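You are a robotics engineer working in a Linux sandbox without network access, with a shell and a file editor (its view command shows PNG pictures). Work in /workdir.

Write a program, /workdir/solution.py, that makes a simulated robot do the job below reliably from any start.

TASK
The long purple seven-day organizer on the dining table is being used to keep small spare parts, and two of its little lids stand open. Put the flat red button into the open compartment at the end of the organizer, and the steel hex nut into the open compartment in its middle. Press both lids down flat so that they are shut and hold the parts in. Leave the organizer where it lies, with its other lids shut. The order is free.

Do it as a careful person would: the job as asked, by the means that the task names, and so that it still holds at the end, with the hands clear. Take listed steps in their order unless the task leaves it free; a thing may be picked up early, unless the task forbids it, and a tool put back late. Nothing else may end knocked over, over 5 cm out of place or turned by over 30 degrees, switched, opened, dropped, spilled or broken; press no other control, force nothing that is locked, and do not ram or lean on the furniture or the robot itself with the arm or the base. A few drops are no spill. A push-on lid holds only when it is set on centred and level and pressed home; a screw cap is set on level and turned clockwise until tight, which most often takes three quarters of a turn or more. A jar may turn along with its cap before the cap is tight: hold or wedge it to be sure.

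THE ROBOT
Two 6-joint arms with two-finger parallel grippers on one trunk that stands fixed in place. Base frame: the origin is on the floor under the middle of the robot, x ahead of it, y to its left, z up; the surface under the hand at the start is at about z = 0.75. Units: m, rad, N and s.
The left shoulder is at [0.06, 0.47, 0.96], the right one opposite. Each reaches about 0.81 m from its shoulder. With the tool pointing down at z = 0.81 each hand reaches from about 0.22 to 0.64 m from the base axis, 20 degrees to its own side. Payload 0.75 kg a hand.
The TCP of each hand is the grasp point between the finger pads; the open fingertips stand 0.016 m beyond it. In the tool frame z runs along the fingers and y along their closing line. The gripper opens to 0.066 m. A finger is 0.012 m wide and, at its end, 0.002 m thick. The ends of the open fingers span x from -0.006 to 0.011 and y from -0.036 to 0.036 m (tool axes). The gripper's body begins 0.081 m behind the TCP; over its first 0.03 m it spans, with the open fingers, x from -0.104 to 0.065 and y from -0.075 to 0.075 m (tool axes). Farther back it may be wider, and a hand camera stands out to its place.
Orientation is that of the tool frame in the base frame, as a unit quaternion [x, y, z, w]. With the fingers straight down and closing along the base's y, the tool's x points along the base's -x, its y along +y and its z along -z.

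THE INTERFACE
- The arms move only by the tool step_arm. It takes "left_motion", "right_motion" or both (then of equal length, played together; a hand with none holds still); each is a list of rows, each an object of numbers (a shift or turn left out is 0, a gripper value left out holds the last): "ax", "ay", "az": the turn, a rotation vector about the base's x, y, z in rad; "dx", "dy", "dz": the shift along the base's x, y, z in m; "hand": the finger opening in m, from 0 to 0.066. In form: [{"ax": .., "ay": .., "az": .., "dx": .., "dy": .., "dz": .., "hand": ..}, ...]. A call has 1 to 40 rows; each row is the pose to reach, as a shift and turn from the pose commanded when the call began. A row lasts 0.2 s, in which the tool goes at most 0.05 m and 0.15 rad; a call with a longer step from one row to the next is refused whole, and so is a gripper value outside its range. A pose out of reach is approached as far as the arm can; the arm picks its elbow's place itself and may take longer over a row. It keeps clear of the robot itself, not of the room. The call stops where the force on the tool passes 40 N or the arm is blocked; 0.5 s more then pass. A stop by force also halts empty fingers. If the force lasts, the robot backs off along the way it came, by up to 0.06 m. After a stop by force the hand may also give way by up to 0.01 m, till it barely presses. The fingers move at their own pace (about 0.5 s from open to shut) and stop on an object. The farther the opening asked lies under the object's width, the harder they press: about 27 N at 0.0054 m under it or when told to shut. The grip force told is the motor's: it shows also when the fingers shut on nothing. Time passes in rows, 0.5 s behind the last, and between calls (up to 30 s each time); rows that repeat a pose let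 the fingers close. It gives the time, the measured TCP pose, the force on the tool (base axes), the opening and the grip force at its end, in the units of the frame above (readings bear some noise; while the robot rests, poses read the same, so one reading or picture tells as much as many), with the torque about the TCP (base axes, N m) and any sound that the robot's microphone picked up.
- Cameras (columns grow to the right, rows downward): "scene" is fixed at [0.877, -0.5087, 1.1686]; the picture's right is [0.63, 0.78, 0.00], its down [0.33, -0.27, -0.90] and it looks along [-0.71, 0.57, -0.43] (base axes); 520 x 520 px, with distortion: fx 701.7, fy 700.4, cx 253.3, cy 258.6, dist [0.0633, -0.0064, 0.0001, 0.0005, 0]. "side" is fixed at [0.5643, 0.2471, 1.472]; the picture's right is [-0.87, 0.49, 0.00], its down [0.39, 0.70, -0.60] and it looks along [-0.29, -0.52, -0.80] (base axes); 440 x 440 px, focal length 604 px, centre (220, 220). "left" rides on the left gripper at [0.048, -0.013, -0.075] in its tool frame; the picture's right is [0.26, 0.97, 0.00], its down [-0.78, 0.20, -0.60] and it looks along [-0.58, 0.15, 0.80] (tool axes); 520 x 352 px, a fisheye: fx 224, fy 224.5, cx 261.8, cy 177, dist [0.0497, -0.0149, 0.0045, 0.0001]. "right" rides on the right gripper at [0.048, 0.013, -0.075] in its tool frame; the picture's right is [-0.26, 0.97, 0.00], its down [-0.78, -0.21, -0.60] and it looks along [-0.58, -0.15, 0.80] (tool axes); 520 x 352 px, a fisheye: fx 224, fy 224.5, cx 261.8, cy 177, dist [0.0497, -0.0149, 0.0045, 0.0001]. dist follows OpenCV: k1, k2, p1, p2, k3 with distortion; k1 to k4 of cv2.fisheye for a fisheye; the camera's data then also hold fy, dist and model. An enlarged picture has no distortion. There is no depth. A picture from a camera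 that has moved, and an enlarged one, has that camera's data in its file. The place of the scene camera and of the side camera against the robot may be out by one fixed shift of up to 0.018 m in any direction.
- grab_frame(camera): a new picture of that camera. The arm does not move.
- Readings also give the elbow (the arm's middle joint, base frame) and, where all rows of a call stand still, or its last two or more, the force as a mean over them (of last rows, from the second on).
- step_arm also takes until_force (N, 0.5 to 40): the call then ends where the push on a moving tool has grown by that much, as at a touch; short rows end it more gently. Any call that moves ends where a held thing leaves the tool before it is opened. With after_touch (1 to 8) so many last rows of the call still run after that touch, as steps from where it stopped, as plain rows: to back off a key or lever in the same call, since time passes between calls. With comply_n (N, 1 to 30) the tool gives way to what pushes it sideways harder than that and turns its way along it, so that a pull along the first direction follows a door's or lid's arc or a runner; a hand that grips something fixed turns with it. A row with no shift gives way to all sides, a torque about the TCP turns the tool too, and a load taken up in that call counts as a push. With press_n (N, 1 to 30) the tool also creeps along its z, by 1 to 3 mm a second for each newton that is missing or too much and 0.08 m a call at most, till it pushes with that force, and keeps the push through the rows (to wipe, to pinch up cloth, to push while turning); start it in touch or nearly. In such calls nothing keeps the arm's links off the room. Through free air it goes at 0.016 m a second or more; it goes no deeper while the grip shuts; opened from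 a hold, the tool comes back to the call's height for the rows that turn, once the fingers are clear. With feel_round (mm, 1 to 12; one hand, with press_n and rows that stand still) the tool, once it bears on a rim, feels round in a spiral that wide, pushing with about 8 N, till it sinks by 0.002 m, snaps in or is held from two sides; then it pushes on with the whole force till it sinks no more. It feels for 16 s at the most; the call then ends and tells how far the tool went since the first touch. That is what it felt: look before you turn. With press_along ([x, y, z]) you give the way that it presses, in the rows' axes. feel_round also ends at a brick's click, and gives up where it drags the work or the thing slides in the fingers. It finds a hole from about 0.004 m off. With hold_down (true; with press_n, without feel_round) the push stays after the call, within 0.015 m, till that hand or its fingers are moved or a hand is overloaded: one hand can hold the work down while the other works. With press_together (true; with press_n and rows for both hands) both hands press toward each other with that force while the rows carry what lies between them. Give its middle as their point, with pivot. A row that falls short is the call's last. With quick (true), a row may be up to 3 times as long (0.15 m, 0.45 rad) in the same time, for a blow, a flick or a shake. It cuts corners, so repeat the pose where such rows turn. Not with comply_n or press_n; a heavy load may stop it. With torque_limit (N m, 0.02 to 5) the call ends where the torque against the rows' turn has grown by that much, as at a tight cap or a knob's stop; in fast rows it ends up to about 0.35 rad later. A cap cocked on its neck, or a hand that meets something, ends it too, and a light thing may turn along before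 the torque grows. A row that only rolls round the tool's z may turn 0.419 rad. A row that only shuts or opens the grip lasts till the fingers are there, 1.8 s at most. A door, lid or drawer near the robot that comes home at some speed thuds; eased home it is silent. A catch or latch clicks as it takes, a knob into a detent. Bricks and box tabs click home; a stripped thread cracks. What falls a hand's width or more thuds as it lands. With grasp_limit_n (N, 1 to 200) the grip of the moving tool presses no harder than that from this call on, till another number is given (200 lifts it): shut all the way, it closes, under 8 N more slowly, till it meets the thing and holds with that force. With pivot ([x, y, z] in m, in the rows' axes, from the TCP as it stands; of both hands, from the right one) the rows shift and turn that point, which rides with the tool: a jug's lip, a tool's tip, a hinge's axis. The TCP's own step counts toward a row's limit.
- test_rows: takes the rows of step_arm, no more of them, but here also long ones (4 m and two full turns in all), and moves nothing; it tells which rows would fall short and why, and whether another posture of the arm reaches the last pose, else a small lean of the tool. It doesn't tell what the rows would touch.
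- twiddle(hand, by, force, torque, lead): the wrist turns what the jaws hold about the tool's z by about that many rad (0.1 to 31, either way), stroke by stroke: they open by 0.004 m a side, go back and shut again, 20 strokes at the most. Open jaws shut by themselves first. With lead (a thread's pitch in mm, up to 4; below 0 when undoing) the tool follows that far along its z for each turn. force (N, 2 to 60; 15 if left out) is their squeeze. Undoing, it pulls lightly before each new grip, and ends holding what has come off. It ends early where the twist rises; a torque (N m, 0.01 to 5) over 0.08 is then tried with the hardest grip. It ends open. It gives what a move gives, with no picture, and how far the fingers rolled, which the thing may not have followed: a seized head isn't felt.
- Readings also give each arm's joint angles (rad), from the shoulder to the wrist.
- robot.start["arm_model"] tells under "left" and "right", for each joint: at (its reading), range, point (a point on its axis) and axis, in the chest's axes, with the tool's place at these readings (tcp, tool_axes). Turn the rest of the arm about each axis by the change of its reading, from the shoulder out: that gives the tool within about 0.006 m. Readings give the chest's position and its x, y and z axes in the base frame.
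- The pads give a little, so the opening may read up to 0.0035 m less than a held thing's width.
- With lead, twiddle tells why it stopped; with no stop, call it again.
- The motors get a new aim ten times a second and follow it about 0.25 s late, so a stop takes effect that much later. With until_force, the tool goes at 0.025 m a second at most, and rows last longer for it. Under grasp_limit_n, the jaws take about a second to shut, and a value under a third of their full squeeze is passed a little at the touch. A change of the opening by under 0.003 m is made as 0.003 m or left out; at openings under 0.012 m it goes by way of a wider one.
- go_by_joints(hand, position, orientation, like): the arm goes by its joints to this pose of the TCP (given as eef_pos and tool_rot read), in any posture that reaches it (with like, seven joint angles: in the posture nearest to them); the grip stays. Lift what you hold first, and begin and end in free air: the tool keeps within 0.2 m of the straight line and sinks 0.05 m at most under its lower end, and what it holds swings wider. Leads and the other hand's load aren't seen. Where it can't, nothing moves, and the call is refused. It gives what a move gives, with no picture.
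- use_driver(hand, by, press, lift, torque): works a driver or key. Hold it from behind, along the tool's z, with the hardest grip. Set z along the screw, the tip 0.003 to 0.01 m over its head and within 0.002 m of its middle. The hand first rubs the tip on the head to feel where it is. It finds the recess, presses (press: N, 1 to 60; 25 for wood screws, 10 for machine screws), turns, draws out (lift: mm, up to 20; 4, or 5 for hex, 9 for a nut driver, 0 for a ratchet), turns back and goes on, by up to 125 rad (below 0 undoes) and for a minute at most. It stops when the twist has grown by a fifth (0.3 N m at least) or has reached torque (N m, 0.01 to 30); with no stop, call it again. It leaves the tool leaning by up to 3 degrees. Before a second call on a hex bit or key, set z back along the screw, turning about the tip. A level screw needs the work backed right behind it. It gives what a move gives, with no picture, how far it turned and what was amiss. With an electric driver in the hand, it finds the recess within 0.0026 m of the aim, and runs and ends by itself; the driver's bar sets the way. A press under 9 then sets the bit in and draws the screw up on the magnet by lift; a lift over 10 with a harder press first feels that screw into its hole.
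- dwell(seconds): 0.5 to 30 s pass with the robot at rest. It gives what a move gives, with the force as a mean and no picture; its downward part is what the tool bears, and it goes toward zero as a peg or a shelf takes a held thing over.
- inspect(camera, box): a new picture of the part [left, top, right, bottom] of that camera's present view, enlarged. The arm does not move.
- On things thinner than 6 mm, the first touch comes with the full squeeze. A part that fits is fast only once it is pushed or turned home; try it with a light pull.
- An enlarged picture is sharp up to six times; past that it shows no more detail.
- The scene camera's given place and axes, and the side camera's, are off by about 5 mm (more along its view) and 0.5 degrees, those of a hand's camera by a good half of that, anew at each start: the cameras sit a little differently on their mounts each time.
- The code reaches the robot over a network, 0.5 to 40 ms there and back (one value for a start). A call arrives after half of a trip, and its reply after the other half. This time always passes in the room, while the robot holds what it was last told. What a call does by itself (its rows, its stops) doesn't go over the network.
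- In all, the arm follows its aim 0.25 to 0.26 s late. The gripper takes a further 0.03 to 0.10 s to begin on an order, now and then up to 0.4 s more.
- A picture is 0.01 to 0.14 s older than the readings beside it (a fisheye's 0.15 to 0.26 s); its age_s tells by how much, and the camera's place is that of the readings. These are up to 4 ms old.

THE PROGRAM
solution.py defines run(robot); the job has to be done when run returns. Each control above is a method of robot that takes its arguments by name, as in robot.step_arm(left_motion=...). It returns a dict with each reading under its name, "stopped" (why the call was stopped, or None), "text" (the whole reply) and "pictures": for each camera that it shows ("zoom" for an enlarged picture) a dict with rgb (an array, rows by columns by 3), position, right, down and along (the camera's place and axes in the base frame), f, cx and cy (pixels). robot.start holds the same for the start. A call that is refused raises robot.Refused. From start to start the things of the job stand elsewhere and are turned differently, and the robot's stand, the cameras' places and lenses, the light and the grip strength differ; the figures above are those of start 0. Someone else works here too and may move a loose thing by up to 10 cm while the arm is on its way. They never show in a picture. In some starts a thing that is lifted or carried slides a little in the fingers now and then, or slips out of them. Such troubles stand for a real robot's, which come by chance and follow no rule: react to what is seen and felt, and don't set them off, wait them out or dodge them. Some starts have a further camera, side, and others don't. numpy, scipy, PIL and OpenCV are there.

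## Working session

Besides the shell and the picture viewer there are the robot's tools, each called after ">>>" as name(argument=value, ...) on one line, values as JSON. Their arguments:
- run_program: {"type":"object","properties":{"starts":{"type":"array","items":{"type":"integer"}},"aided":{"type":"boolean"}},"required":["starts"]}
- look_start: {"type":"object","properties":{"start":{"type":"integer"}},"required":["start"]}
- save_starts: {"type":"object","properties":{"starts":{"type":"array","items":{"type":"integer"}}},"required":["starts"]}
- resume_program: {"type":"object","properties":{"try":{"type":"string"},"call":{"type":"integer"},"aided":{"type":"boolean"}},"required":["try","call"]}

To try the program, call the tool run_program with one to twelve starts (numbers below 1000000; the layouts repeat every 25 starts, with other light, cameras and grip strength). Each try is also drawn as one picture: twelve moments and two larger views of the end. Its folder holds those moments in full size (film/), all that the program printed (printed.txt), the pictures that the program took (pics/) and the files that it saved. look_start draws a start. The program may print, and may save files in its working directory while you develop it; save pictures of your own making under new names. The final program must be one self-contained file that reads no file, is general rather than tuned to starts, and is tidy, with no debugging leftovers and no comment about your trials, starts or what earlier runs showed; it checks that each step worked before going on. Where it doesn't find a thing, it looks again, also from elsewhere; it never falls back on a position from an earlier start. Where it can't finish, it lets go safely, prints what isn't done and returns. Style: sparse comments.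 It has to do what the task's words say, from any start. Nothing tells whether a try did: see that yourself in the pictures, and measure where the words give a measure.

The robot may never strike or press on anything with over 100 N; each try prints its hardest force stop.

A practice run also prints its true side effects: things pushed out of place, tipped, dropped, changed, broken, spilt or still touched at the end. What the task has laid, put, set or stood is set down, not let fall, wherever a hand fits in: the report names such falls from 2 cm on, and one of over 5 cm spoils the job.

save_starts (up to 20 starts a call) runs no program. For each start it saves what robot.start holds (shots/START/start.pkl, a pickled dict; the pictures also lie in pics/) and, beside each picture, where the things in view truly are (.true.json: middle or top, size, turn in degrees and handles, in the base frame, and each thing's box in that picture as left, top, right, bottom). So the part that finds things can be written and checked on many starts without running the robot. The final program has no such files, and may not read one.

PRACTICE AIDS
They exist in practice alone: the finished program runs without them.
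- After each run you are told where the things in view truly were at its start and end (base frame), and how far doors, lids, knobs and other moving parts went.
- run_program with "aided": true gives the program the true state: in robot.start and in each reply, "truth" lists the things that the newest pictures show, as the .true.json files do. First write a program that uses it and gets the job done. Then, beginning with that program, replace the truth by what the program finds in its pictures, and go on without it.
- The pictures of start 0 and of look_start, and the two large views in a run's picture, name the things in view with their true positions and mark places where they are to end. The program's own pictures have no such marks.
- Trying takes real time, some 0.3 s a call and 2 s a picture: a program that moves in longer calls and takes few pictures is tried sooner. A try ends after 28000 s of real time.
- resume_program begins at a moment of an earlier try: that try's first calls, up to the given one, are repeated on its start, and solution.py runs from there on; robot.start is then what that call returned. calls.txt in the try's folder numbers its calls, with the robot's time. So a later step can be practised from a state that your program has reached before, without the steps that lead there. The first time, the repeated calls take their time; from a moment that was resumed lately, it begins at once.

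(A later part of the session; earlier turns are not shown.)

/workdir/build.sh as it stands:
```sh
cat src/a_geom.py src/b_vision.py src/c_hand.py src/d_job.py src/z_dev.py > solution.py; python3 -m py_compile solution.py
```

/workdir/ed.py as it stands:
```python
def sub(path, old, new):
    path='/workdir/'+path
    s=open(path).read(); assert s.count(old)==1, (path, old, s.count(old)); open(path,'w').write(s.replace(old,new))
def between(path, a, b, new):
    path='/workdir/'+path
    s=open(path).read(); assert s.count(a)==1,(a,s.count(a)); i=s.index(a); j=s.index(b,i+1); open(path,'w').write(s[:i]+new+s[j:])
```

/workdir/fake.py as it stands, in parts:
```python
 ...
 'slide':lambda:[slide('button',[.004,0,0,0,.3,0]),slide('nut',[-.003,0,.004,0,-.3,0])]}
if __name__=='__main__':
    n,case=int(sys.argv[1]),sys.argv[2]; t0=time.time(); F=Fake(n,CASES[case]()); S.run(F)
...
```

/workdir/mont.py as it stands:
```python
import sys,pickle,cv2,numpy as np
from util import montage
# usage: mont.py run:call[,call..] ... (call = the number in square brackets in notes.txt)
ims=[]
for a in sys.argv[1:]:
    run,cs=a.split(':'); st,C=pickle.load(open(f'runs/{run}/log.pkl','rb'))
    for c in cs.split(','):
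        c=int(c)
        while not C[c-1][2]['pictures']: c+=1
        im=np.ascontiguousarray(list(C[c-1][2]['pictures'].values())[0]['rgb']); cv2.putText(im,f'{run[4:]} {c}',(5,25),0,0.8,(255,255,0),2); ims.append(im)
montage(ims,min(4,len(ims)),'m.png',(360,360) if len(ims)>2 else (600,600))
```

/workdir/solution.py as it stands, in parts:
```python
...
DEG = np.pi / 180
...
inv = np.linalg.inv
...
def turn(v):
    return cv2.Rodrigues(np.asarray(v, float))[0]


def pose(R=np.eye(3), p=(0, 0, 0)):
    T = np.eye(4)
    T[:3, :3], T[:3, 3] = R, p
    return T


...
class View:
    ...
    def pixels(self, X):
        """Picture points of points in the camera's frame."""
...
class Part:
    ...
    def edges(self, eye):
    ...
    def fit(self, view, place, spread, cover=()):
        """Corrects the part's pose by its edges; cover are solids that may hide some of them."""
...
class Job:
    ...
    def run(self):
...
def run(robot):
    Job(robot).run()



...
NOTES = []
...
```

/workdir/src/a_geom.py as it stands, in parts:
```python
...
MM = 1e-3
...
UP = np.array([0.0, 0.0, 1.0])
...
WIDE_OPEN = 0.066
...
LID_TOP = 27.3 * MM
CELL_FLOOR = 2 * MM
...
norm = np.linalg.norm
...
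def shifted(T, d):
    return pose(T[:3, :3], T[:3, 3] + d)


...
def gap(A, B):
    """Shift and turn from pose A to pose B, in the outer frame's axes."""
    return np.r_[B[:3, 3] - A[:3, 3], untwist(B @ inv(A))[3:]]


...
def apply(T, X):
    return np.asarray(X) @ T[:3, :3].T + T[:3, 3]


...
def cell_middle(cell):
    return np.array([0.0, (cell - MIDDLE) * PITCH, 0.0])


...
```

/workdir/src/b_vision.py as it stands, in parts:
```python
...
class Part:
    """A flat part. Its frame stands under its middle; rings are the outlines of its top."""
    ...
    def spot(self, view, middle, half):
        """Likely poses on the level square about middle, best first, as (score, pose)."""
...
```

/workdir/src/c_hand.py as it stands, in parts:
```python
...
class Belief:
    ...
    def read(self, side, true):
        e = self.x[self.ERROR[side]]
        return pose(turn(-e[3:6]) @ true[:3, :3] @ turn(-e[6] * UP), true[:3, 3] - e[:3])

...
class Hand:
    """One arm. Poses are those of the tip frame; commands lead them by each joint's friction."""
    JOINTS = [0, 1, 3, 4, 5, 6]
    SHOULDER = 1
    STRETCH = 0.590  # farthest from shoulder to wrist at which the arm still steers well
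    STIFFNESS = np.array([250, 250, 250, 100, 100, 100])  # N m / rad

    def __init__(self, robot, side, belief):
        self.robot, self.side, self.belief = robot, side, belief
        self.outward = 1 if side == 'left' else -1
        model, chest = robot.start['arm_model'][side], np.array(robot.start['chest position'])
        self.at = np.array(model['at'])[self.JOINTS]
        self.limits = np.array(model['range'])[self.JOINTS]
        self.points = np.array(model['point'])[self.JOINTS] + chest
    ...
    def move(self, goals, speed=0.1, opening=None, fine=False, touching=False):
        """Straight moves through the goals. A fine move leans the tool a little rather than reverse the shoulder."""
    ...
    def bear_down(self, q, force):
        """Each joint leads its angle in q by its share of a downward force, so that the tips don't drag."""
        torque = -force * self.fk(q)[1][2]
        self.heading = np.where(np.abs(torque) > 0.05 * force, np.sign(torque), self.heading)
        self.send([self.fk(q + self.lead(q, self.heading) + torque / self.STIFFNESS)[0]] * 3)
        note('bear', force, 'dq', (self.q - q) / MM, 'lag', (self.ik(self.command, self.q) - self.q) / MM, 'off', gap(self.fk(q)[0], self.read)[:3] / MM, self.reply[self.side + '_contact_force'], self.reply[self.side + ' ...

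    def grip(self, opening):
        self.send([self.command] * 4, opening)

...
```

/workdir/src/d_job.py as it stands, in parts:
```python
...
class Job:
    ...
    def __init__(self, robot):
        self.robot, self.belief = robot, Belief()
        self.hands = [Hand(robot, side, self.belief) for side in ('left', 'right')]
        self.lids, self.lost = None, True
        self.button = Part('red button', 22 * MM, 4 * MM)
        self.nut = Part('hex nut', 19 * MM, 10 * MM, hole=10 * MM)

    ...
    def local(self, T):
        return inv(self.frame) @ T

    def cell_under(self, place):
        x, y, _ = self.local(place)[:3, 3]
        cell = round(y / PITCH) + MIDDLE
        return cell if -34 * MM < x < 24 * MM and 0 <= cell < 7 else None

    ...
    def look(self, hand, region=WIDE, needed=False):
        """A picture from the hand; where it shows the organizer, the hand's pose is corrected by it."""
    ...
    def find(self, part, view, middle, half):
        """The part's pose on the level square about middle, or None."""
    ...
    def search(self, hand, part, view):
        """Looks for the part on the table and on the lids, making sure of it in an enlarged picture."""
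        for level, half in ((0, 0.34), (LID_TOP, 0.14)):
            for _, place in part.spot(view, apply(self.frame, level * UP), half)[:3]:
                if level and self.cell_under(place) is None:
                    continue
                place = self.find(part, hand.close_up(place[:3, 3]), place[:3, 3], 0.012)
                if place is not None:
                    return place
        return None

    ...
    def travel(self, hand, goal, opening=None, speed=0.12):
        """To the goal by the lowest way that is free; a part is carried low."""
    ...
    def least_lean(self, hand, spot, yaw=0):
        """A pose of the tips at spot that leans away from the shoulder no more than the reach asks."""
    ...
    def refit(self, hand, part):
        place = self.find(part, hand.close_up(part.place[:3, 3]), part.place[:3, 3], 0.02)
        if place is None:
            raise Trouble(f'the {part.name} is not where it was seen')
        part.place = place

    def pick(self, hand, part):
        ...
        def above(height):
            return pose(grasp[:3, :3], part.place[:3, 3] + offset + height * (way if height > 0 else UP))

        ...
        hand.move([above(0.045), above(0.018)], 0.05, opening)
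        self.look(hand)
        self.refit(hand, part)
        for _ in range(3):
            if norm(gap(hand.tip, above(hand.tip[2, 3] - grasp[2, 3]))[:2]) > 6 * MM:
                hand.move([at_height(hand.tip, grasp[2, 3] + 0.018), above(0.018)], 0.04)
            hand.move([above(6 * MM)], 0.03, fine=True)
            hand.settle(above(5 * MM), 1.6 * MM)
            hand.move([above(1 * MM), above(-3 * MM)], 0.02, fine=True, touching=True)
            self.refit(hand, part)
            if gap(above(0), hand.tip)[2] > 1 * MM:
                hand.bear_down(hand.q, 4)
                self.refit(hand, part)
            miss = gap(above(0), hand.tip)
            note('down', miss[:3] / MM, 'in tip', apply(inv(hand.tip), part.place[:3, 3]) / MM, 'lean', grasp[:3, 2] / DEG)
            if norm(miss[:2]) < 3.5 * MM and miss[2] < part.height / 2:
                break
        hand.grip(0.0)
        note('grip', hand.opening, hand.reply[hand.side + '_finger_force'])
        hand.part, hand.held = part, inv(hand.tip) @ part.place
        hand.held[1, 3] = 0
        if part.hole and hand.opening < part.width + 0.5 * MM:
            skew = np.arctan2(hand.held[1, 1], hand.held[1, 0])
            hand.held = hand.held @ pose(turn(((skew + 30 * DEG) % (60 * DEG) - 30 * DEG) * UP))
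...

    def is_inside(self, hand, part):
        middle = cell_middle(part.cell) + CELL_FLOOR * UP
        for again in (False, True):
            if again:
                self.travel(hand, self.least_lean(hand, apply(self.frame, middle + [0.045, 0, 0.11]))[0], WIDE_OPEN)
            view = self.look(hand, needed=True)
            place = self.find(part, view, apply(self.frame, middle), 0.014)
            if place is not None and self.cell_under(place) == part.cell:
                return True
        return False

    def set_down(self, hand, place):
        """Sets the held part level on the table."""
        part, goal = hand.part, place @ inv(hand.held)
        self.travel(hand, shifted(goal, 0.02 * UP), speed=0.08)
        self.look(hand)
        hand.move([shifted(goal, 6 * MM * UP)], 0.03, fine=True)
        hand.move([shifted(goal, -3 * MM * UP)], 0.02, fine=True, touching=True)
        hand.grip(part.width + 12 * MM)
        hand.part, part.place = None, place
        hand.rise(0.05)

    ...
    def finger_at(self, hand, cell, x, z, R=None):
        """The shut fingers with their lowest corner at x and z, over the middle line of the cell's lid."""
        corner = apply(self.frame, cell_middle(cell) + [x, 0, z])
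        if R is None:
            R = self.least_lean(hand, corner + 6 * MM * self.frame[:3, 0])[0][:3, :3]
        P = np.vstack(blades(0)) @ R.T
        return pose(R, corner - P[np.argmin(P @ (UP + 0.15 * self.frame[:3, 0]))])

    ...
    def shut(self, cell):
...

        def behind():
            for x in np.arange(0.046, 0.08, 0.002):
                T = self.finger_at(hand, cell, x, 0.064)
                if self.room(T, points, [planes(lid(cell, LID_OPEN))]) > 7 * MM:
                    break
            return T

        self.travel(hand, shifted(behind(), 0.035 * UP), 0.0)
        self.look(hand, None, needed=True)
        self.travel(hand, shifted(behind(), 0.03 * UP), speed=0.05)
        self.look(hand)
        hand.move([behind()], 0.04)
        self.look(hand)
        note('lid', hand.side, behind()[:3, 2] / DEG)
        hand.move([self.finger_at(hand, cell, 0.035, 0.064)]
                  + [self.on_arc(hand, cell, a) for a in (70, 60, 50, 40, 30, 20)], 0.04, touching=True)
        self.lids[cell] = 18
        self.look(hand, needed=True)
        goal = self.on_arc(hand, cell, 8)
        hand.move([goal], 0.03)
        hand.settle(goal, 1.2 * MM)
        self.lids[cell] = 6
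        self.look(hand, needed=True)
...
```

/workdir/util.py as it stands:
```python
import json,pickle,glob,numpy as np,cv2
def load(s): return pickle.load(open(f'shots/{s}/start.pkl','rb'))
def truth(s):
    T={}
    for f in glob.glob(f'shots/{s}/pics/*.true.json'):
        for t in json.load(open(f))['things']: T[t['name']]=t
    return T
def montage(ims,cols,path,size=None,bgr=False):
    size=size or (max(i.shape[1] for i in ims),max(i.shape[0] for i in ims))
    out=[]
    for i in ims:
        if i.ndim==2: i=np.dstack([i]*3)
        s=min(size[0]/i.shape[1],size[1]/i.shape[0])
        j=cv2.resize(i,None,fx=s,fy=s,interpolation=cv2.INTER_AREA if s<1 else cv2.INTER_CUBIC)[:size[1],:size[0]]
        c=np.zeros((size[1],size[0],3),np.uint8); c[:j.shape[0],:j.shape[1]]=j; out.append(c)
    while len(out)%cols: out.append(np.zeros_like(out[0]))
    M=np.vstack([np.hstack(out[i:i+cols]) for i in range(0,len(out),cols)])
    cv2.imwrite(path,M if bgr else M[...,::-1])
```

View /workdir/m.png

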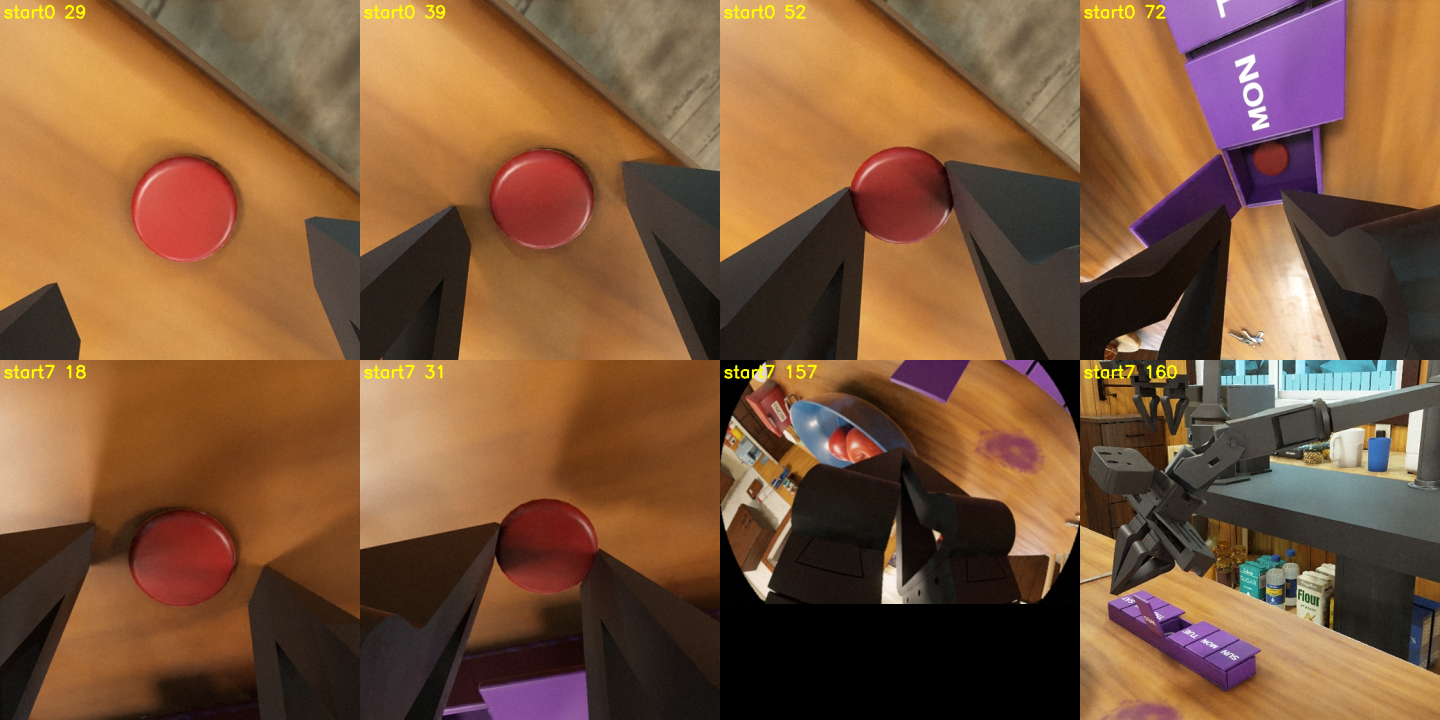

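```bash
cd /workdir && python3 - <<'E'
from ed import *
sub('src/d_job.py',"Part('red button', 22 * MM, 4 * MM)","Part('red button', 21.2 * MM, 4 * MM)")
sub('src/c_hand.py',"[250, 250, 250, 100, 100, 100]","[250, 250, 330, 100, 100, 100]")
sub('src/c_hand.py','''    def grip(self, opening):''','''    def touch_down(self, goal):
        """Down to the goal, and on until the table bears the tips."""
        self.move([shifted(goal, -2 * MM * UP)], 0.02, fine=True, touching=True)
        for _ in range(3):
            height = self.read[2, 3]
            self.bear_down(self.q, 3)
            if height - self.read[2, 3] < 0.7 * MM:
                break

    def grip(self, opening):''')
sub('src/d_job.py','''            hand.move([above(1 * MM), above(-3 * MM)], 0.02, fine=True, touching=True)
            self.refit(hand, part)
            if gap(above(0), hand.tip)[2] > 1 * MM:
                hand.bear_down(hand.q, 4)
                self.refit(hand, part)
''','''            hand.touch_down(above(0))
            self.refit(hand, part)
''')
sub('src/d_job.py',"height * (way if height > 0 else UP))","height * way)")
sub('src/d_job.py',"miss[2] < part.height / 2:","miss[2] < 3 * MM:")
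sub('src/d_job.py',"        hand.move([shifted(goal, -3 * MM * UP)], 0.02, fine=True, touching=True)\n","        hand.touch_down(goal)\n")
sub('src/d_job.py','''        for level, half in ((0, 0.34), (LID_TOP, 0.14)):
            for _, place in part.spot(view, apply(self.frame, level * UP), half)[:3]:
                if level and self.cell_under(place) is None:
''','''        for middle, half in (([-0.1, self.local(hand.tip)[1, 3], 0], 0.22), (LID_TOP * UP, 0.14)):
            for _, place in part.spot(view, apply(self.frame, middle), half)[:3]:
                if middle[2] and self.cell_under(place) is None:
''')
between('src/d_job.py','    def is_inside(','    def set_down(','''    def over_cell(self, hand, cell):
        return self.least_lean(hand, apply(self.frame, cell_middle(cell) + [0.005, 0, 0.1]))[0]

    def is_inside(self, hand, part):
        for again in (False, True):
            if again:
                self.travel(hand, self.over_cell(hand, part.cell), WIDE_OPEN)
            view = self.look(hand, needed=True)
            place = self.find(part, view, apply(self.frame, cell_middle(part.cell) + CELL_FLOOR * UP), 0.014)
            if place is not None and self.cell_under(place) == part.cell:
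                return True
        return False

''')
sub('src/d_job.py',"self.finger_at(hand, cell, x, 0.064)","self.finger_at(hand, cell, x, 0.066)")
sub('src/d_job.py','''        self.travel(hand, shifted(behind(), 0.035 * UP), 0.0)
        self.look(hand, None, needed=True)
        self.travel(hand, shifted(behind(), 0.03 * UP), speed=0.05)
''','''        self.travel(hand, self.over_cell(hand, cell), 0.0)
        self.look(hand, None, needed=True)
        self.travel(hand, shifted(behind(), 0.028 * UP), speed=0.06)
''')
sub('src/d_job.py',"hand.move([self.finger_at(hand, cell, 0.035, 0.064)]","hand.move([self.finger_at(hand, cell, self.local(hand.tip)[0, 3] - 0.036, 0.073)]")
E
sh build.sh; python3 fake.py 7 none
```

```text
7 none END {'nut': array([ 6.1, -2.7,  2. ]), 'button': array([  1.1, 104.1,   2. ])} [0, 0] {3, 6} 88 33s ['button falls 11 to [  1.1 104.1]', 'nut falls 0 to [-140.7  -81.5]', 'nut falls 13 to [ 6.1 -2.7]']
```

>>> run_program(starts=[14,2,3,4])

```text
start 14: the program ran to its end; ended at 184 s after 168 calls; force stops 0; side effects: none; picture: runs/008_start14/film.png
truly, at the start (base frame, m): lost button middle [0.44, 0.136, 0.752], turned 7.0 degrees; sunday cell of the evening pill organizer top [0.56, 0.155, 0.752], turned -90.0 degrees; hex nut middle [0.423, -0.12, 0.755], turned -98.0 degrees; wednesday cell of the evening pill organizer top [0.56, 0.047, 0.752], turned -90.0 degrees; sunday lid of the evening pill organizer middle [0.595, 0.155, 0.802], turned to 110.0 degrees (shut 0.0, open 110.0); wednesday lid of the evening pill organizer middle [0.595, 0.047, 0.802], turned to 110.0 degrees (shut 0.0, open 110.0); saturday lid of the evening pill organizer middle [0.555, -0.061, 0.776], turned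 to -0.0 degrees (shut 0.0, open 110.0); friday lid of the evening pill organizer middle [0.555, -0.025, 0.776], turned to -0.0 degrees (shut 0.0, open 110.0); thursday lid of the evening pill organizer middle [0.555, 0.011, 0.776], turned to -0.0 degrees (shut 0.0, open 110.0); tuesday lid of the evening pill organizer middle [0.555, 0.083, 0.776], turned to -0.0 degrees (shut 0.0, open 110.0); evening pill organizer middle [0.56, 0.047, 0.762], turned -90.0 degrees; monday lid of the evening pill organizer middle [0.555, 0.119, 0.776], turned to -0.0 degrees (shut 0.0, open 110.0); fork middle [0.55, -0.233, 0.752], turned 0.0 degrees
truly, at the end (base frame, m): lost button middle [0.556, 0.156, 0.755], turned -42.0 degrees; sunday cell of the evening pill organizer top [0.555, 0.158, 0.752], turned -90.0 degrees; hex nut middle [0.559, 0.046, 0.758], turned -127.0 degrees; wednesday cell of the evening pill organizer top [0.555, 0.05, 0.752], turned -90.0 degrees; sunday lid of the evening pill organizer middle [0.55, 0.158, 0.776], turned to -0.0 degrees (shut 0.0, open 110.0); wednesday lid of the evening pill organizer middle [0.55, 0.05, 0.776], turned to -0.0 degrees (shut 0.0, open 110.0); fork middle [0.55, -0.233, 0.752], turned 0.0 degrees; monday lid of the evening pill organizer middle [0.55, 0.122, 0.776], turned to -0.0 degrees (shut 0.0, open 110.0); sausage middle [0.611, -0.432, 0.767]; dinner plate middle [0.61, -0.433, 0.763], turned -90.0 degrees; tuesday lid of the evening pill organizer middle [0.55, 0.086, 0.776], turned to -0.0 degrees (shut 0.0, open 110.0); saturday lid of the evening pill organizer middle [0.551, -0.058, 0.776], turned to -0.0 degrees (shut 0.0, open 110.0); evening pill organizer middle [0.555, 0.05, 0.762], turned -90.0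 degrees; friday lid of the evening pill organizer middle [0.551, -0.022, 0.776], turned to -0.0 degrees (shut 0.0, open 110.0); bunch of keys middle [0.67, 0.45, 0.753], turned -90.0 degrees
truly, parts that move: sunday lid of the evening pill organizer turns from 0 (shut) to 110 (open) degrees: 110 at the start, -0 to 110 on the way, -0 at the end; wednesday lid of the evening pill organizer turns from 0 (shut) to 110 (open) degrees: 110 at the start, -0 to 110 on the way, -0 at the end; saturday lid of the evening pill organizer turns from 0 (shut) to 110 (open) degrees: -0 at the start, -0 to -0 on the way, -0 at the end; friday lid of the evening pill organizer turns from 0 (shut) to 110 (open) degrees: -0 at the start, -0 to -0 on the way, -0 at the end; thursday lid of the evening pill organizer turns from 0 (shut) to 110 (open) degrees: -0 at the start, -0 to -0 on the way, -0 at the end; tuesday lid of the evening pill organizer turns from 0 (shut) to 110 (open) degrees: -0 at the start, -0 to -0 on the way, -0 at the end; monday lid of the evening pill organizer turns from 0 (shut) to 110 (open) degrees: -0 at the start, -0 to -0 on the way, -0 at the end
Trying again: the hex nut is not where it was seen

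start 2: the program ran to its end; ended at 122 s after 119 calls; force stops 0; side effects: none; picture: runs/008_start2/film.png
truly, at the start (base frame, m): lost button middle [0.345, 0.035, 0.752], turned -51.0 degrees; sunday cell of the evening pill organizer top [0.46, -0.014, 0.752], turned -90.0 degrees; hex nut middle [0.377, -0.213, 0.755], turned -174.0 degrees; wednesday cell of the evening pill organizer top [0.46, -0.122, 0.752], turned -90.0 degrees; sunday lid of the evening pill organizer middle [0.495, -0.014, 0.802], turned to 110.0 degrees (shut 0.0, open 110.0); wednesday lid of the evening pill organizer middle [0.495, -0.122, 0.802], turned to 110.0 degrees (shut 0.0, open 110.0); saturday lid of the evening pill organizer middle [0.455, -0.23, 0.776], turned to -0.0 degrees (shut 0.0, open 110.0); friday lid of the evening pill organizer middle [0.455, -0.194, 0.776], turned to -0.0 degrees (shut 0.0, open 110.0); thursday lid of the evening pill organizer middle [0.455, -0.158, 0.776], turned to -0.0 degrees (shut 0.0, open 110.0); fork middle [0.45, -0.402, 0.752], turned 0.0 degrees; evening pill organizer middle [0.46, -0.122, 0.762], turned -90.0 degrees; tuesday lid of the evening pill organizer middle [0.455, -0.086, 0.776], turned to -0.0 degrees (shut 0.0, open 110.0); monday lid of the evening pill organizer middle [0.455, -0.05, 0.776], turned to -0.0 degrees (shut 0.0, open 110.0); apple middle [0.653, -0.122, 0.788], turned -91.0 degrees; apple middle [0.71, -0.19, 0.782], turned -78.0 degrees; fruit bowl middle [0.7, -0.15, 0.788], turned -90.0 degrees
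truly, at the end (base frame, m): lost button middle [0.458, -0.015, 0.755], turned -20.0 degrees; sunday cell of the evening pill organizer top [0.456, -0.017, 0.752], turned -90.0 degrees; hex nut middle [0.458, -0.125, 0.758], turned -120.0 degrees; wednesday cell of the evening pill organizer top [0.456, -0.125, 0.752], turned -90.0 degrees; sunday lid of the evening pill organizer middle [0.451, -0.017, 0.776], turned to -0.0 degrees (shut 0.0, open 110.0); wednesday lid of the evening pill organizer middle [0.451, -0.125, 0.776], turned to -0.0 degrees (shut 0.0, open 110.0); saturday lid of the evening pill organizer middle [0.452, -0.233, 0.776], turned to -0.0 degrees (shut 0.0, open 110.0); friday lid of the evening pill organizer middle [0.452, -0.197, 0.776], turned to -0.0 degrees (shut 0.0, open 110.0); fork middle [0.45, -0.402, 0.752], turned 0.0 degrees; thursday lid of the evening pill organizer middle [0.452, -0.161, 0.776], turned to -0.0 degrees (shut 0.0, open 110.0); evening pill organizer middle [0.456, -0.125, 0.762], turned -90.0 degrees; tuesday lid of the evening pill organizer middle [0.451, -0.089, 0.776], turned to -0.0 degrees (shut 0.0, open 110.0); bunch of keys middle [0.57, 0.25, 0.753], turned -90.0 degrees; monday lid of the evening pill organizer middle [0.451, -0.053, 0.776], turned to -0.0 degrees (shut 0.0, open 110.0); dinner plate middle [0.51, -0.602, 0.763], turned -90.0 degrees
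truly, parts that move: sunday lid of the evening pill organizer turns from 0 (shut) to 110 (open) degrees: 110 at the start, -0 to 110 on the way, -0 at the end; wednesday lid of the evening pill organizer turns from 0 (shut) to 110 (open) degrees: 110 at the start, -0 to 110 on the way, -0 at the end; saturday lid of the evening pill organizer turns from 0 (shut) to 110 (open) degrees: -0 at the start, -0 to -0 on the way, -0 at the end; friday lid of the evening pill organizer turns from 0 (shut) to 110 (open) degrees: -0 at the start, -0 to -0 on the way, -0 at the end; thursday lid of the evening pill organizer turns from 0 (shut) to 110 (open) degrees: -0 at the start, -0 to -0 on the way, -0 at the end; tuesday lid of the evening pill organizer turns from 0 (shut) to 110 (open) degrees: -0 at the start, -0 to -0 on the way, -0 at the end; monday lid of the evening pill organizer turns from 0 (shut) to 110 (open) degrees: -0 at the start, -0 to -0 on the way, -0 at the end

start 3: the program ran to its end; ended at 125 s after 122 calls; force stops 0; side effects: none; picture: runs/008_start3/film.png
truly, at the start (base frame, m): lost button middle [0.346, -0.078, 0.752], turned -179.0 degrees; sunday cell of the evening pill organizer top [0.46, -0.099, 0.752], turned -90.0 degrees; hex nut middle [0.39, -0.288, 0.755], turned 23.0 degrees; wednesday cell of the evening pill organizer top [0.46, -0.207, 0.752], turned -90.0 degrees; sunday lid of the evening pill organizer middle [0.495, -0.099, 0.802], turned to 110.0 degrees (shut 0.0, open 110.0); wednesday lid of the evening pill organizer middle [0.495, -0.207, 0.802], turned to 110.0 degrees (shut 0.0, open 110.0); saturday lid of the evening pill organizer middle [0.455, -0.315, 0.776], turned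 to -0.0 degrees (shut 0.0, open 110.0); friday lid of the evening pill organizer middle [0.455, -0.279, 0.776], turned to -0.0 degrees (shut 0.0, open 110.0); thursday lid of the evening pill organizer middle [0.455, -0.243, 0.776], turned to -0.0 degrees (shut 0.0, open 110.0); evening pill organizer middle [0.46, -0.207, 0.762], turned -90.0 degrees; tuesday lid of the evening pill organizer middle [0.455, -0.171, 0.776], turned to -0.0 degrees (shut 0.0, open 110.0); fork middle [0.45, -0.487, 0.752], turned 0.0 degrees; monday lid of the evening pill organizer middle [0.455, -0.135, 0.776], turned to -0.0 degrees (shut 0.0, open 110.0); apple middle [0.653, -0.122, 0.788], turned -91.0 degrees; apple middle [0.71, -0.19, 0.782], turned -78.0 degrees; fruit bowl middle [0.7, -0.15, 0.788], turned -90.0 degrees
truly, at the end (base frame, m): lost button middle [0.458, -0.1, 0.755], turned -139.0 degrees; sunday cell of the evening pill organizer top [0.457, -0.101, 0.752], turned -90.0 degrees; hex nut middle [0.459, -0.209, 0.758], turned 120.0 degrees; wednesday cell of the evening pill organizer top [0.457, -0.209, 0.752], turned -90.0 degrees; sunday lid of the evening pill organizer middle [0.452, -0.101, 0.776], turned to -0.0 degrees (shut 0.0, open 110.0); wednesday lid of the evening pill organizer middle [0.452, -0.209, 0.776], turned to -0.0 degrees (shut 0.0, open 110.0); saturday lid of the evening pill organizer middle [0.453, -0.317, 0.776], turned to -0.0 degrees (shut 0.0, open 110.0); friday lid of the evening pill organizer middle [0.452, -0.281, 0.776], turned to -0.0 degrees (shut 0.0, open 110.0); thursday lid of the evening pill organizer middle [0.452, -0.245, 0.776], turned to -0.0 degrees (shut 0.0, open 110.0); evening pill organizer middle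 [0.457, -0.209, 0.762], turned -90.0 degrees; tuesday lid of the evening pill organizer middle [0.452, -0.173, 0.776], turned to -0.0 degrees (shut 0.0, open 110.0); fork middle [0.45, -0.487, 0.752], turned 0.0 degrees; monday lid of the evening pill organizer middle [0.452, -0.137, 0.776], turned to -0.0 degrees (shut 0.0, open 110.0); bunch of keys middle [0.57, 0.25, 0.753], turned -90.0 degrees
truly, parts that move: sunday lid of the evening pill organizer turns from 0 (shut) to 110 (open) degrees: 110 at the start, -0 to 110 on the way, -0 at the end; wednesday lid of the evening pill organizer turns from 0 (shut) to 110 (open) degrees: 110 at the start, -0 to 110 on the way, -0 at the end; saturday lid of the evening pill organizer turns from 0 (shut) to 110 (open) degrees: -0 at the start, -0 to -0 on the way, -0 at the end; friday lid of the evening pill organizer turns from 0 (shut) to 110 (open) degrees: -0 at the start, -0 to -0 on the way, -0 at the end; thursday lid of the evening pill organizer turns from 0 (shut) to 110 (open) degrees: -0 at the start, -0 to -0 on the way, -0 at the end; tuesday lid of the evening pill organizer turns from 0 (shut) to 110 (open) degrees: -0 at the start, -0 to -0 on the way, -0 at the end; monday lid of the evening pill organizer turns from 0 (shut) to 110 (open) degrees: -0 at the start, -0 to -0 on the way, -0 at the end

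start 4: the program ran to its end; ended at 209 s after 232 calls; force stops 0; side effects: none; picture: runs/008_start4/film.png
truly, at the start (base frame, m): lost button middle [0.411, -0.007, 0.752], turned 126.0 degrees; sunday cell of the evening pill organizer top [0.51, -0.08, 0.752], turned -90.0 degrees; hex nut middle [0.424, -0.303, 0.755], turned 8.0 degrees; wednesday cell of the evening pill organizer top [0.51, -0.188, 0.752], turned -90.0 degrees; sunday lid of the evening pill organizer middle [0.545, -0.08, 0.802], turned to 110.0 degrees (shut 0.0, open 110.0); wednesday lid of the evening pill organizer middle [0.545, -0.188, 0.802], turned to 110.0 degrees (shut 0.0, open 110.0); monday lid of the evening pill organizer middle [0.505, -0.116, 0.776], turned to -0.0 degrees (shut 0.0, open 110.0); tuesday lid of the evening pill organizer middle [0.505, -0.152, 0.776], turned to -0.0 degrees (shut 0.0, open 110.0); friday lid of the evening pill organizer middle [0.505, -0.26, 0.776], turned to -0.0 degrees (shut 0.0, open 110.0); saturday lid of the evening pill organizer middle [0.505, -0.296, 0.776], turned to -0.0 degrees (shut 0.0, open 110.0); thursday lid of the evening pill organizer middle [0.505, -0.224, 0.776], turned to -0.0 degrees (shut 0.0, open 110.0); evening pill organizer middle [0.51, -0.188, 0.762], turned -90.0 degrees; bunch of keys middle [0.62, 0.25, 0.753], turned -90.0 degrees; fork middle [0.5, -0.468, 0.752], turned 0.0 degrees
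truly, at the end (base frame, m): lost button middle [0.513, -0.08, 0.755], turned 167.0 degrees; sunday cell of the evening pill organizer top [0.511, -0.081, 0.752], turned -90.0 degrees; hex nut middle [0.511, -0.188, 0.758], turned 54.0 degrees; wednesday cell of the evening pill organizer top [0.511, -0.189, 0.752], turned -90.0 degrees; sunday lid of the evening pill organizer middle [0.506, -0.081, 0.776], turned to -0.0 degrees (shut 0.0, open 110.0); wednesday lid of the evening pill organizer middle [0.506, -0.189, 0.776], turned to -0.0 degrees (shut 0.0, open 110.0); saturday lid of the evening pill organizer middle [0.507, -0.297, 0.776], turned to -0.0 degrees (shut 0.0, open 110.0); friday lid of the evening pill organizer middle [0.507, -0.261, 0.776], turned to -0.0 degrees (shut 0.0, open 110.0); thursday lid of the evening pill organizer middle [0.506, -0.225, 0.776], turned to -0.0 degrees (shut 0.0, open 110.0); evening pill organizer middle [0.511, -0.189, 0.762], turned -90.0 degrees; tuesday lid of the evening pill organizer middle [0.506, -0.153, 0.776], turned to -0.0 degrees (shut 0.0, open 110.0); fork middle [0.5, -0.468, 0.752], turned 0.0 degrees; monday lid of the evening pill organizer middle [0.506, -0.117, 0.776], turned to -0.0 degrees (shut 0.0, open 110.0); bunch of keys middle [0.62, 0.25, 0.753], turned -90.0 degrees
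truly, parts that move: sunday lid of the evening pill organizer turns from 0 (shut) to 110 (open) degrees: 110 at the start, -0 to 110 on the way, -0 at the end; wednesday lid of the evening pill organizer turns from 0 (shut) to 110 (open) degrees: 110 at the start, -0 to 110 on the way, -0 at the end; monday lid of the evening pill organizer turns from 0 (shut) to 110 (open) degrees: -0 at the start, -0 to -0 on the way, -0 at the end; tuesday lid of the evening pill organizer turns from 0 (shut) to 110 (open) degrees: -0 at the start, -0 to -0 on the way, -0 at the end; friday lid of the evening pill organizer turns from 0 (shut) to 110 (open) degrees: -0 at the start, -0 to -0 on the way, -0 at the end; saturday lid of the evening pill organizer turns from 0 (shut) to 110 (open) degrees: -0 at the start, -0 to -0 on the way, -0 at the end; thursday lid of the evening pill organizer turns from 0 (shut) to 110 (open) degrees: -0 at the start, -0 to -0 on the way, -0 at the end
```

```bash
cd /workdir && cat > summ.py <<'E'
import sys,re,glob,pickle,numpy as np
for pat in sys.argv[1:]:
  for d in sorted(glob.glob(f'runs/{pat}*')):
    L=open(d+'/notes.txt').read().split('\n'); out=[]
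    num=lambda s:[float(x) for x in re.findall(r'-?\d+\.?\d*(?:e-?\d+)?',s)]
    F=[np.linalg.norm(num(l.split(' F ')[1])[:3]) for l in L if ' F ' in l]
    sh=[num(l.split('share')[1])[0] for l in L if 'look' in l and num(l.split('share')[1])[1]>60]
    held=[num(l.split('held')[1])[1] for l in L if '] held' in l]
    for i,l in enumerate(L):
        c=l.split(']')[0].strip()+']'
        if '] down' in l: out.append(c+'down'+str(num(l.split('down')[1])[:3]))
        if '] part at' in l: out.append('at'+str(num(l.split('part at')[1])[:3]))
        if '] bear' in l and l.endswith('True') and float(l.split()[2])>3: out.append('click'+l.split()[2]+' F%.0f'%np.linalg.norm(num(l.split('off')[1])[3:6]))
        if 'STOPPED' in l or 'CRASH' in l or ('HEARD' in l and 'click' not in l): out.append(l[:110])
        if 'mount' in l: out.append('m'+l.split()[-1])
    print(d[5:],f'Fmax {max(F):.0f} share min {min(sh):.2f} n<.7 {sum(s<.7 for s in sh)} held min {min(held or [0]):.2f}',' '.join(out).replace(', ',','))
E
python3 summ.py 008; grep -E 'find|part at' runs/008_start4/notes.txt | awk '{k=$1; if (NR<12 || $6>0.6 || $2=="part") print}' | cut -c1-100 | head -40
```

```text
008_start14 Fmax 34 share min 0.62 n<.7 1 held min 0.93 m0.978 [17]down[-1.0,-0.1,-0.1] at[-0.2,0.4,12.7] click8 F22 m1.0 [91]down[-1.7,-0.0,-0.6] [124]down[0.5,-0.7,-0.5] at[4.3,-1.7,13.3] click12 F19
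008_start2 Fmax 34 share min 0.77 n<.7 0 held min 0.98 m1.0 [16]down[0.0,-0.9,-0.7] at[1.5,0.3,15.7] click16 F25 [75]down[-1.2,-0.2,-0.5] at[1.5,-0.6,10.0] click20 F18
008_start3 Fmax 33 share min 0.60 n<.7 1 held min 1.00 m1.0 [21]down[0.8,1.4,-0.9] at[1.2,0.3,13.4] click12 F21 [76]down[0.5,-0.1,-1.1] at[1.5,-0.5,10.4] click20 F21
008_start4 Fmax 36 share min 0.60 n<.7 1 held min 0.98 m1.0 m1.0 [36]down[-0.5,-0.6,0.4] at[2.1,-0.3,12.4] click8 F24 [97]down[-1.9,-0.7,-0.6] at[1.6,0.6,11.4] click12 F17
[6] find red button 0.535 0.234 15 [-98.3 176.4 0.9]
[8] find red button 0.0447 0.0 0 [-27.8 97. 0. ]
[11] find red button 0.576 0.25 16 [-100. 177.9 0.3]
[12] find red button 0.139 0.04 1 [-20.8 115.3 -0. ]
[12] find red button 0.105 0.037 1 [-20.8 100. 0. ]
[13] find red button 0.145 0.13 3 [-19.6 115.9 0.6]
[16] find red button 0.541 0.234 15 [-98.4 177.5 0.3]
[18] find red button 0.045 0.0 0 [-28.3 97.3 0. ]
[23] find red button 0.502 0.984 63 [-102.3 192.2 1.8]
[27] find red button 0.613 1.0 64 [-99.4 182.3 -0.3]
[30] find red button 0.524 1.0 64 [-99.8 182.4 -1.4]
[36] find red button 0.488 0.984 63 [-99.9 182.8 -1.8]
[56] part at [2.1 -0.3 12.4] miss [-0.7 -0. -0.2]
[59] find red button 0.655 0.887 47 [3. 107.9 3.2]
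[87] find hex nut 0.616 1.0 72 [-86.4 -113. 3. ]
[90] find hex nut 0.808 1.0 72 [-86.1 -115.4 2.5]
[93] find hex nut 0.83 1.0 72 [-86.2 -115.3 1.9]
[97] find hex nut 0.718 1.0 72 [-85.8 -115.1 1.3]
[119] part at [1.6 0.6 11.4] miss [0.1 0.3 2.1]
[183] find hex nut 0.834 0.639 46 [-0.4 1. 2.2]
```

```bash
cd /workdir && grep -vE ' pic |travel|move' runs/008_start4/notes.txt | awk -F'[][]' '$2>=121 && $2<=128 || $2==5 || $2==183' | cut -c1-150; grep -E 'share 0\.[0-6]' runs/008*/notes.txt | cut -c6-170; python3 mont.py 008_start4:6,11,23,59,122,123,125,183
```

```text
[5] look right share 0.805 512 jump [12. -2.4 -2.5] [0.6 -0.4 -4.5] tip [-50.1 63.5 166.4]
[122] look right share 0.854 292 jump [0.1 0.3 -0.2] [0.1 -0.1 0.1] tip [1.9 -3.7 46.1]
[122] find hex nut 0.99 0.5 34 [0.8 1.1 3.2]
[124] look right share 0.904 679 jump [-1.8 0.5 0.4] [-0. -0. 0.3] tip [2.5 0.8 102.2]
[124] find hex nut 0.876 0.458 33 [0. -0.1 3.2]
[126] look right share 0.851 604 jump [2.3 1.1 0.5] [-0.2 0.8 -0.3] tip [-55.5 2.8 171.1]
[127] find hex nut 1.06 0.542 39 [1.6 0.9 0.6]
[127] find hex nut 0.107 0.258 8 [-11.4 -12.2 -0.1]
[128] find hex nut 0.0709 0.0 0 [10.7 31. 0. ]
[183] find hex nut 0.834 0.639 46 [-0.4 1. 2.2]
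008_start14/notes.txt:[50] look left share 0.62 101 jump [2.4 2. -1.1] [-0.2 -0.2 -0.6] tip [-8. 111.6 44.1]
008_start14/notes.txt:[118] look left share 0.0 0 jump [-1.3 -0. -2. ] [-0.1 0.6 0.1] tip [-136.1 -75. 18.9]
008_start2/notes.txt:[11] look right share 0.0 0 jump [0. 0. 0.] [0. -0. -0.] tip [-113.5 155.8 17.1]
008_start3/notes.txt:[16] look right share 0.0 0 jump [0. 0. 0.] [0. -0. -0.] tip [-113.4 126.3 19. ]
008_start3/notes.txt:[111] look right share 0.596 121 jump [0. 0.3 -0.2] [-0.4 0.5 0.1] tip [-14.1 1.8 34. ]
008_start4/notes.txt:[22] look left share 0.0 0 jump [0. 0. 0.] [0. -0. 0.] tip [-128.9 206.8 162.6]
008_start4/notes.txt:[29] look right share 0.0 0 jump [0. 0. 0.] [0. -0. 0.] tip [-100.9 179.7 10.1]
008_start4/notes.txt:[206] look right share 0.604 430 jump [-5.4 0.4 3. ] [0.5 -0.4 -0.3] tip [-191.1 5.3 176.7]
```

View /workdir/m.png

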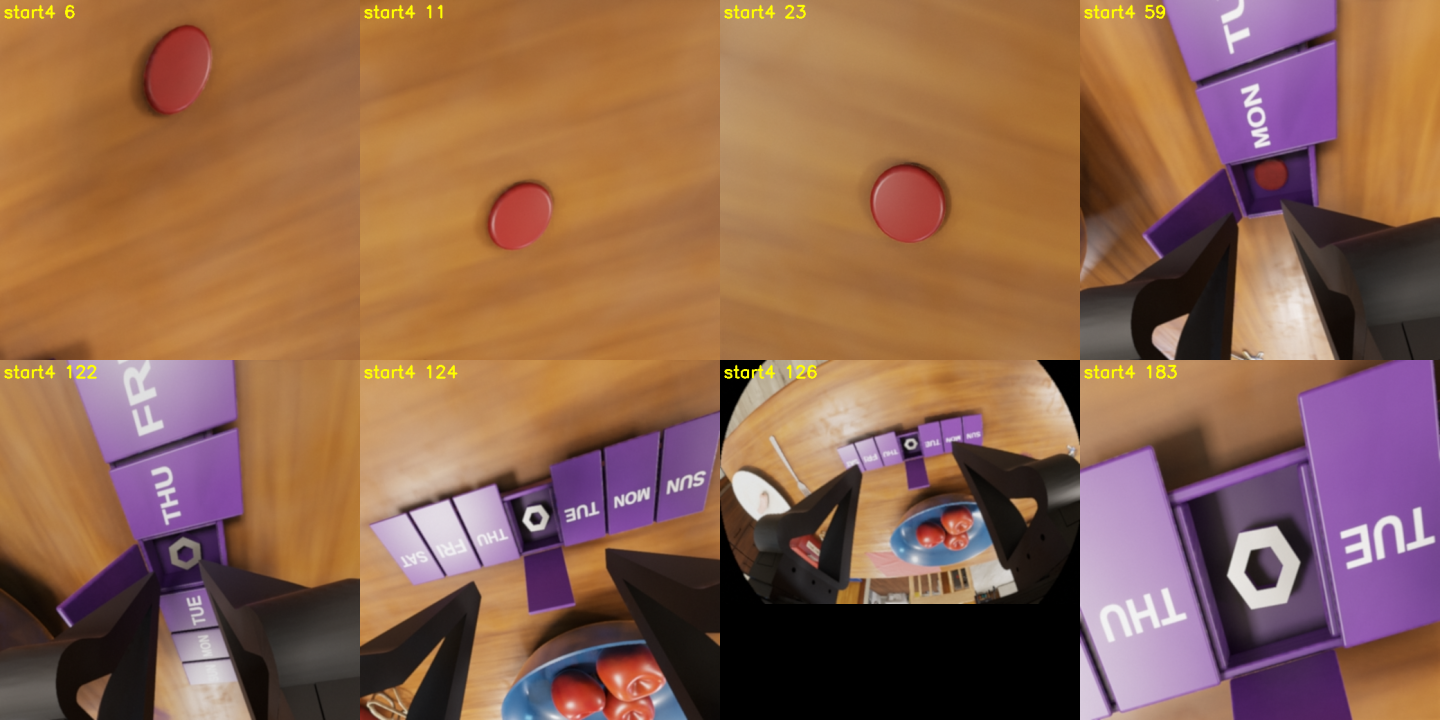

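```bash
cd /workdir && cat > corpus.py <<'E'
# replays logged tries with their own solution.py and saves the inputs of the fits
import sys,glob,pickle,importlib.util,os,numpy as np,io,contextlib
def vdump(v): return dict(lens=v.lens,pose=v.pose.copy(),screens=list(v.screens))
def replay(d):
    spec=importlib.util.spec_from_file_location('m',d+'/solution.py'); m=importlib.util.module_from_spec(spec); spec.loader.exec_module(m)
    st,C=pickle.load(open(d+'/log.pkl','rb')); it=iter(C); out=dict(find=[],look=[],hold=[])
    class R:
        start=st; Refused=KeyError; replay=True
        def __getattr__(s,n):
            def call(**k):
                e=next(it); assert e[0]==n,(e[0],n); return e[2]
            return call
    f0=m.Job.find
    def find(s,part,view,middle,half):
        r=f0(s,part,view,middle,half); out['find'].append(dict(tag=f'{d[5:]}:{len(m.CALLS)}',part=part.name,view=vdump(view),middle=middle,half=half,frame=s.frame,lids=list(s.lids),result=r)); return r
    m.Job.find=find
    o0=m.fit_organizer
    def fo(view,frame,mount,lids,spread,*a):
        r=o0(view,frame,mount,lids,spread,*a); tag=f'{d[5:]}:{len(m.CALLS)}'
        if not out['look'] or out['look'][-1]['tag']!=tag: out['look'].append(dict(tag=tag,view=vdump(view),frame=frame,mount=mount,lids=list(lids),spread=spread,result=r))
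        return r
    m.fit_organizer=fo
    with contextlib.redirect_stdout(io.StringIO()): m.run(R())
    if any('CRASH' in n for n in m.NOTES): print(d,'diverged',m.NOTES[-1][-200:])
    pickle.dump(out,open(f'corpus/{d[5:]}.pkl','wb'))
os.makedirs('corpus',exist_ok=True)
if __name__=='__main__':
    for p in sys.argv[1:]:
        for d in sorted(glob.glob(f'runs/{p}*')):
            if not os.path.exists(f'corpus/{d[5:]}.pkl'): replay(d)
E
time (python3 corpus.py 007 008_start14 & python3 corpus.py 008_start2 008_start3 008_start4; wait)
cat > cv_.py <<'E'
import glob,pickle
from solution import *
from util import montage
def V(d):
    v=View(d['lens']); v.pose=d['pose']; v.screens=d['screens']; return v
def cases(kind,pat='*'):
    for f in sorted(glob.glob(f'corpus/{pat}.pkl')): yield from pickle.load(open(f,'rb'))[kind]
PARTS={'red button':Part('red button',21.2*MM,4*MM),'hex nut':Part('hex nut',19*MM,10*MM,10*MM)}
def crop(v,part,place,size=300):
    uv=v.pixels(apply(inv(v.pose)@place,part.edges(apply(inv(place),v.eye))[:,:3])); c=uv.mean(0); h=np.abs(uv-c).max()*1.4; s=size/2/h
    im=cv2.warpAffine(np.asarray(v.lens['rgb']),np.array([[s,0,size/2-s*c[0]],[0,s,size/2-s*c[1]]]),(size,size))
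    for u in (uv-c)*s+size/2: cv2.circle(im,tuple(int(round(a)) for a in u),1,(0,255,0),-1)
    return im
E
python3 - <<'E'
from cv_ import *
ims=[]
for c in cases('find','008_start4'):
    if c['tag'].split(':')[1] in('6','11','16','23','122','124','127','183'):
        v=V(c['view']);p=PARTS[c['part']]; s,pl=p.spot(v,c['middle'],c['half'])[0]
        f=max([p.fit(v,pl@pose(turn(y*DEG*UP)),[3*MM]*3+[1e-4,1e-4,.15 if p.hole else 1e-4]) for y in(0,20,40)],key=lambda f:f[2]); ims.append(crop(v,p,f[0])); print(c['tag'],f[1:],v.lens['f']*MM/norm(pl[:3,3]-v.eye))
montage(ims,4,'m.png')
E
```

```text
008_start4:6 (0.25, 16) 2.9304664423177216
008_start4:11 (0.984375, 63) 3.3555190987331773
008_start4:16 (0.25, 16) 2.884974593761706
008_start4:23 (0.984375, 63) 4.6568299658157155
008_start4:122 (0.5, 34) 2.0474169124137545
008_start4:124 (0.4583333333333333, 33) 1.5193352663356148
008_start4:127 (0.5416666666666666, 39) 4.666519035124748
008_start4:183 (0.6388888888888888, 46) 3.8166356901361187
real	1m12.899s
user	2m20.358s
sys	0m3.971s
```

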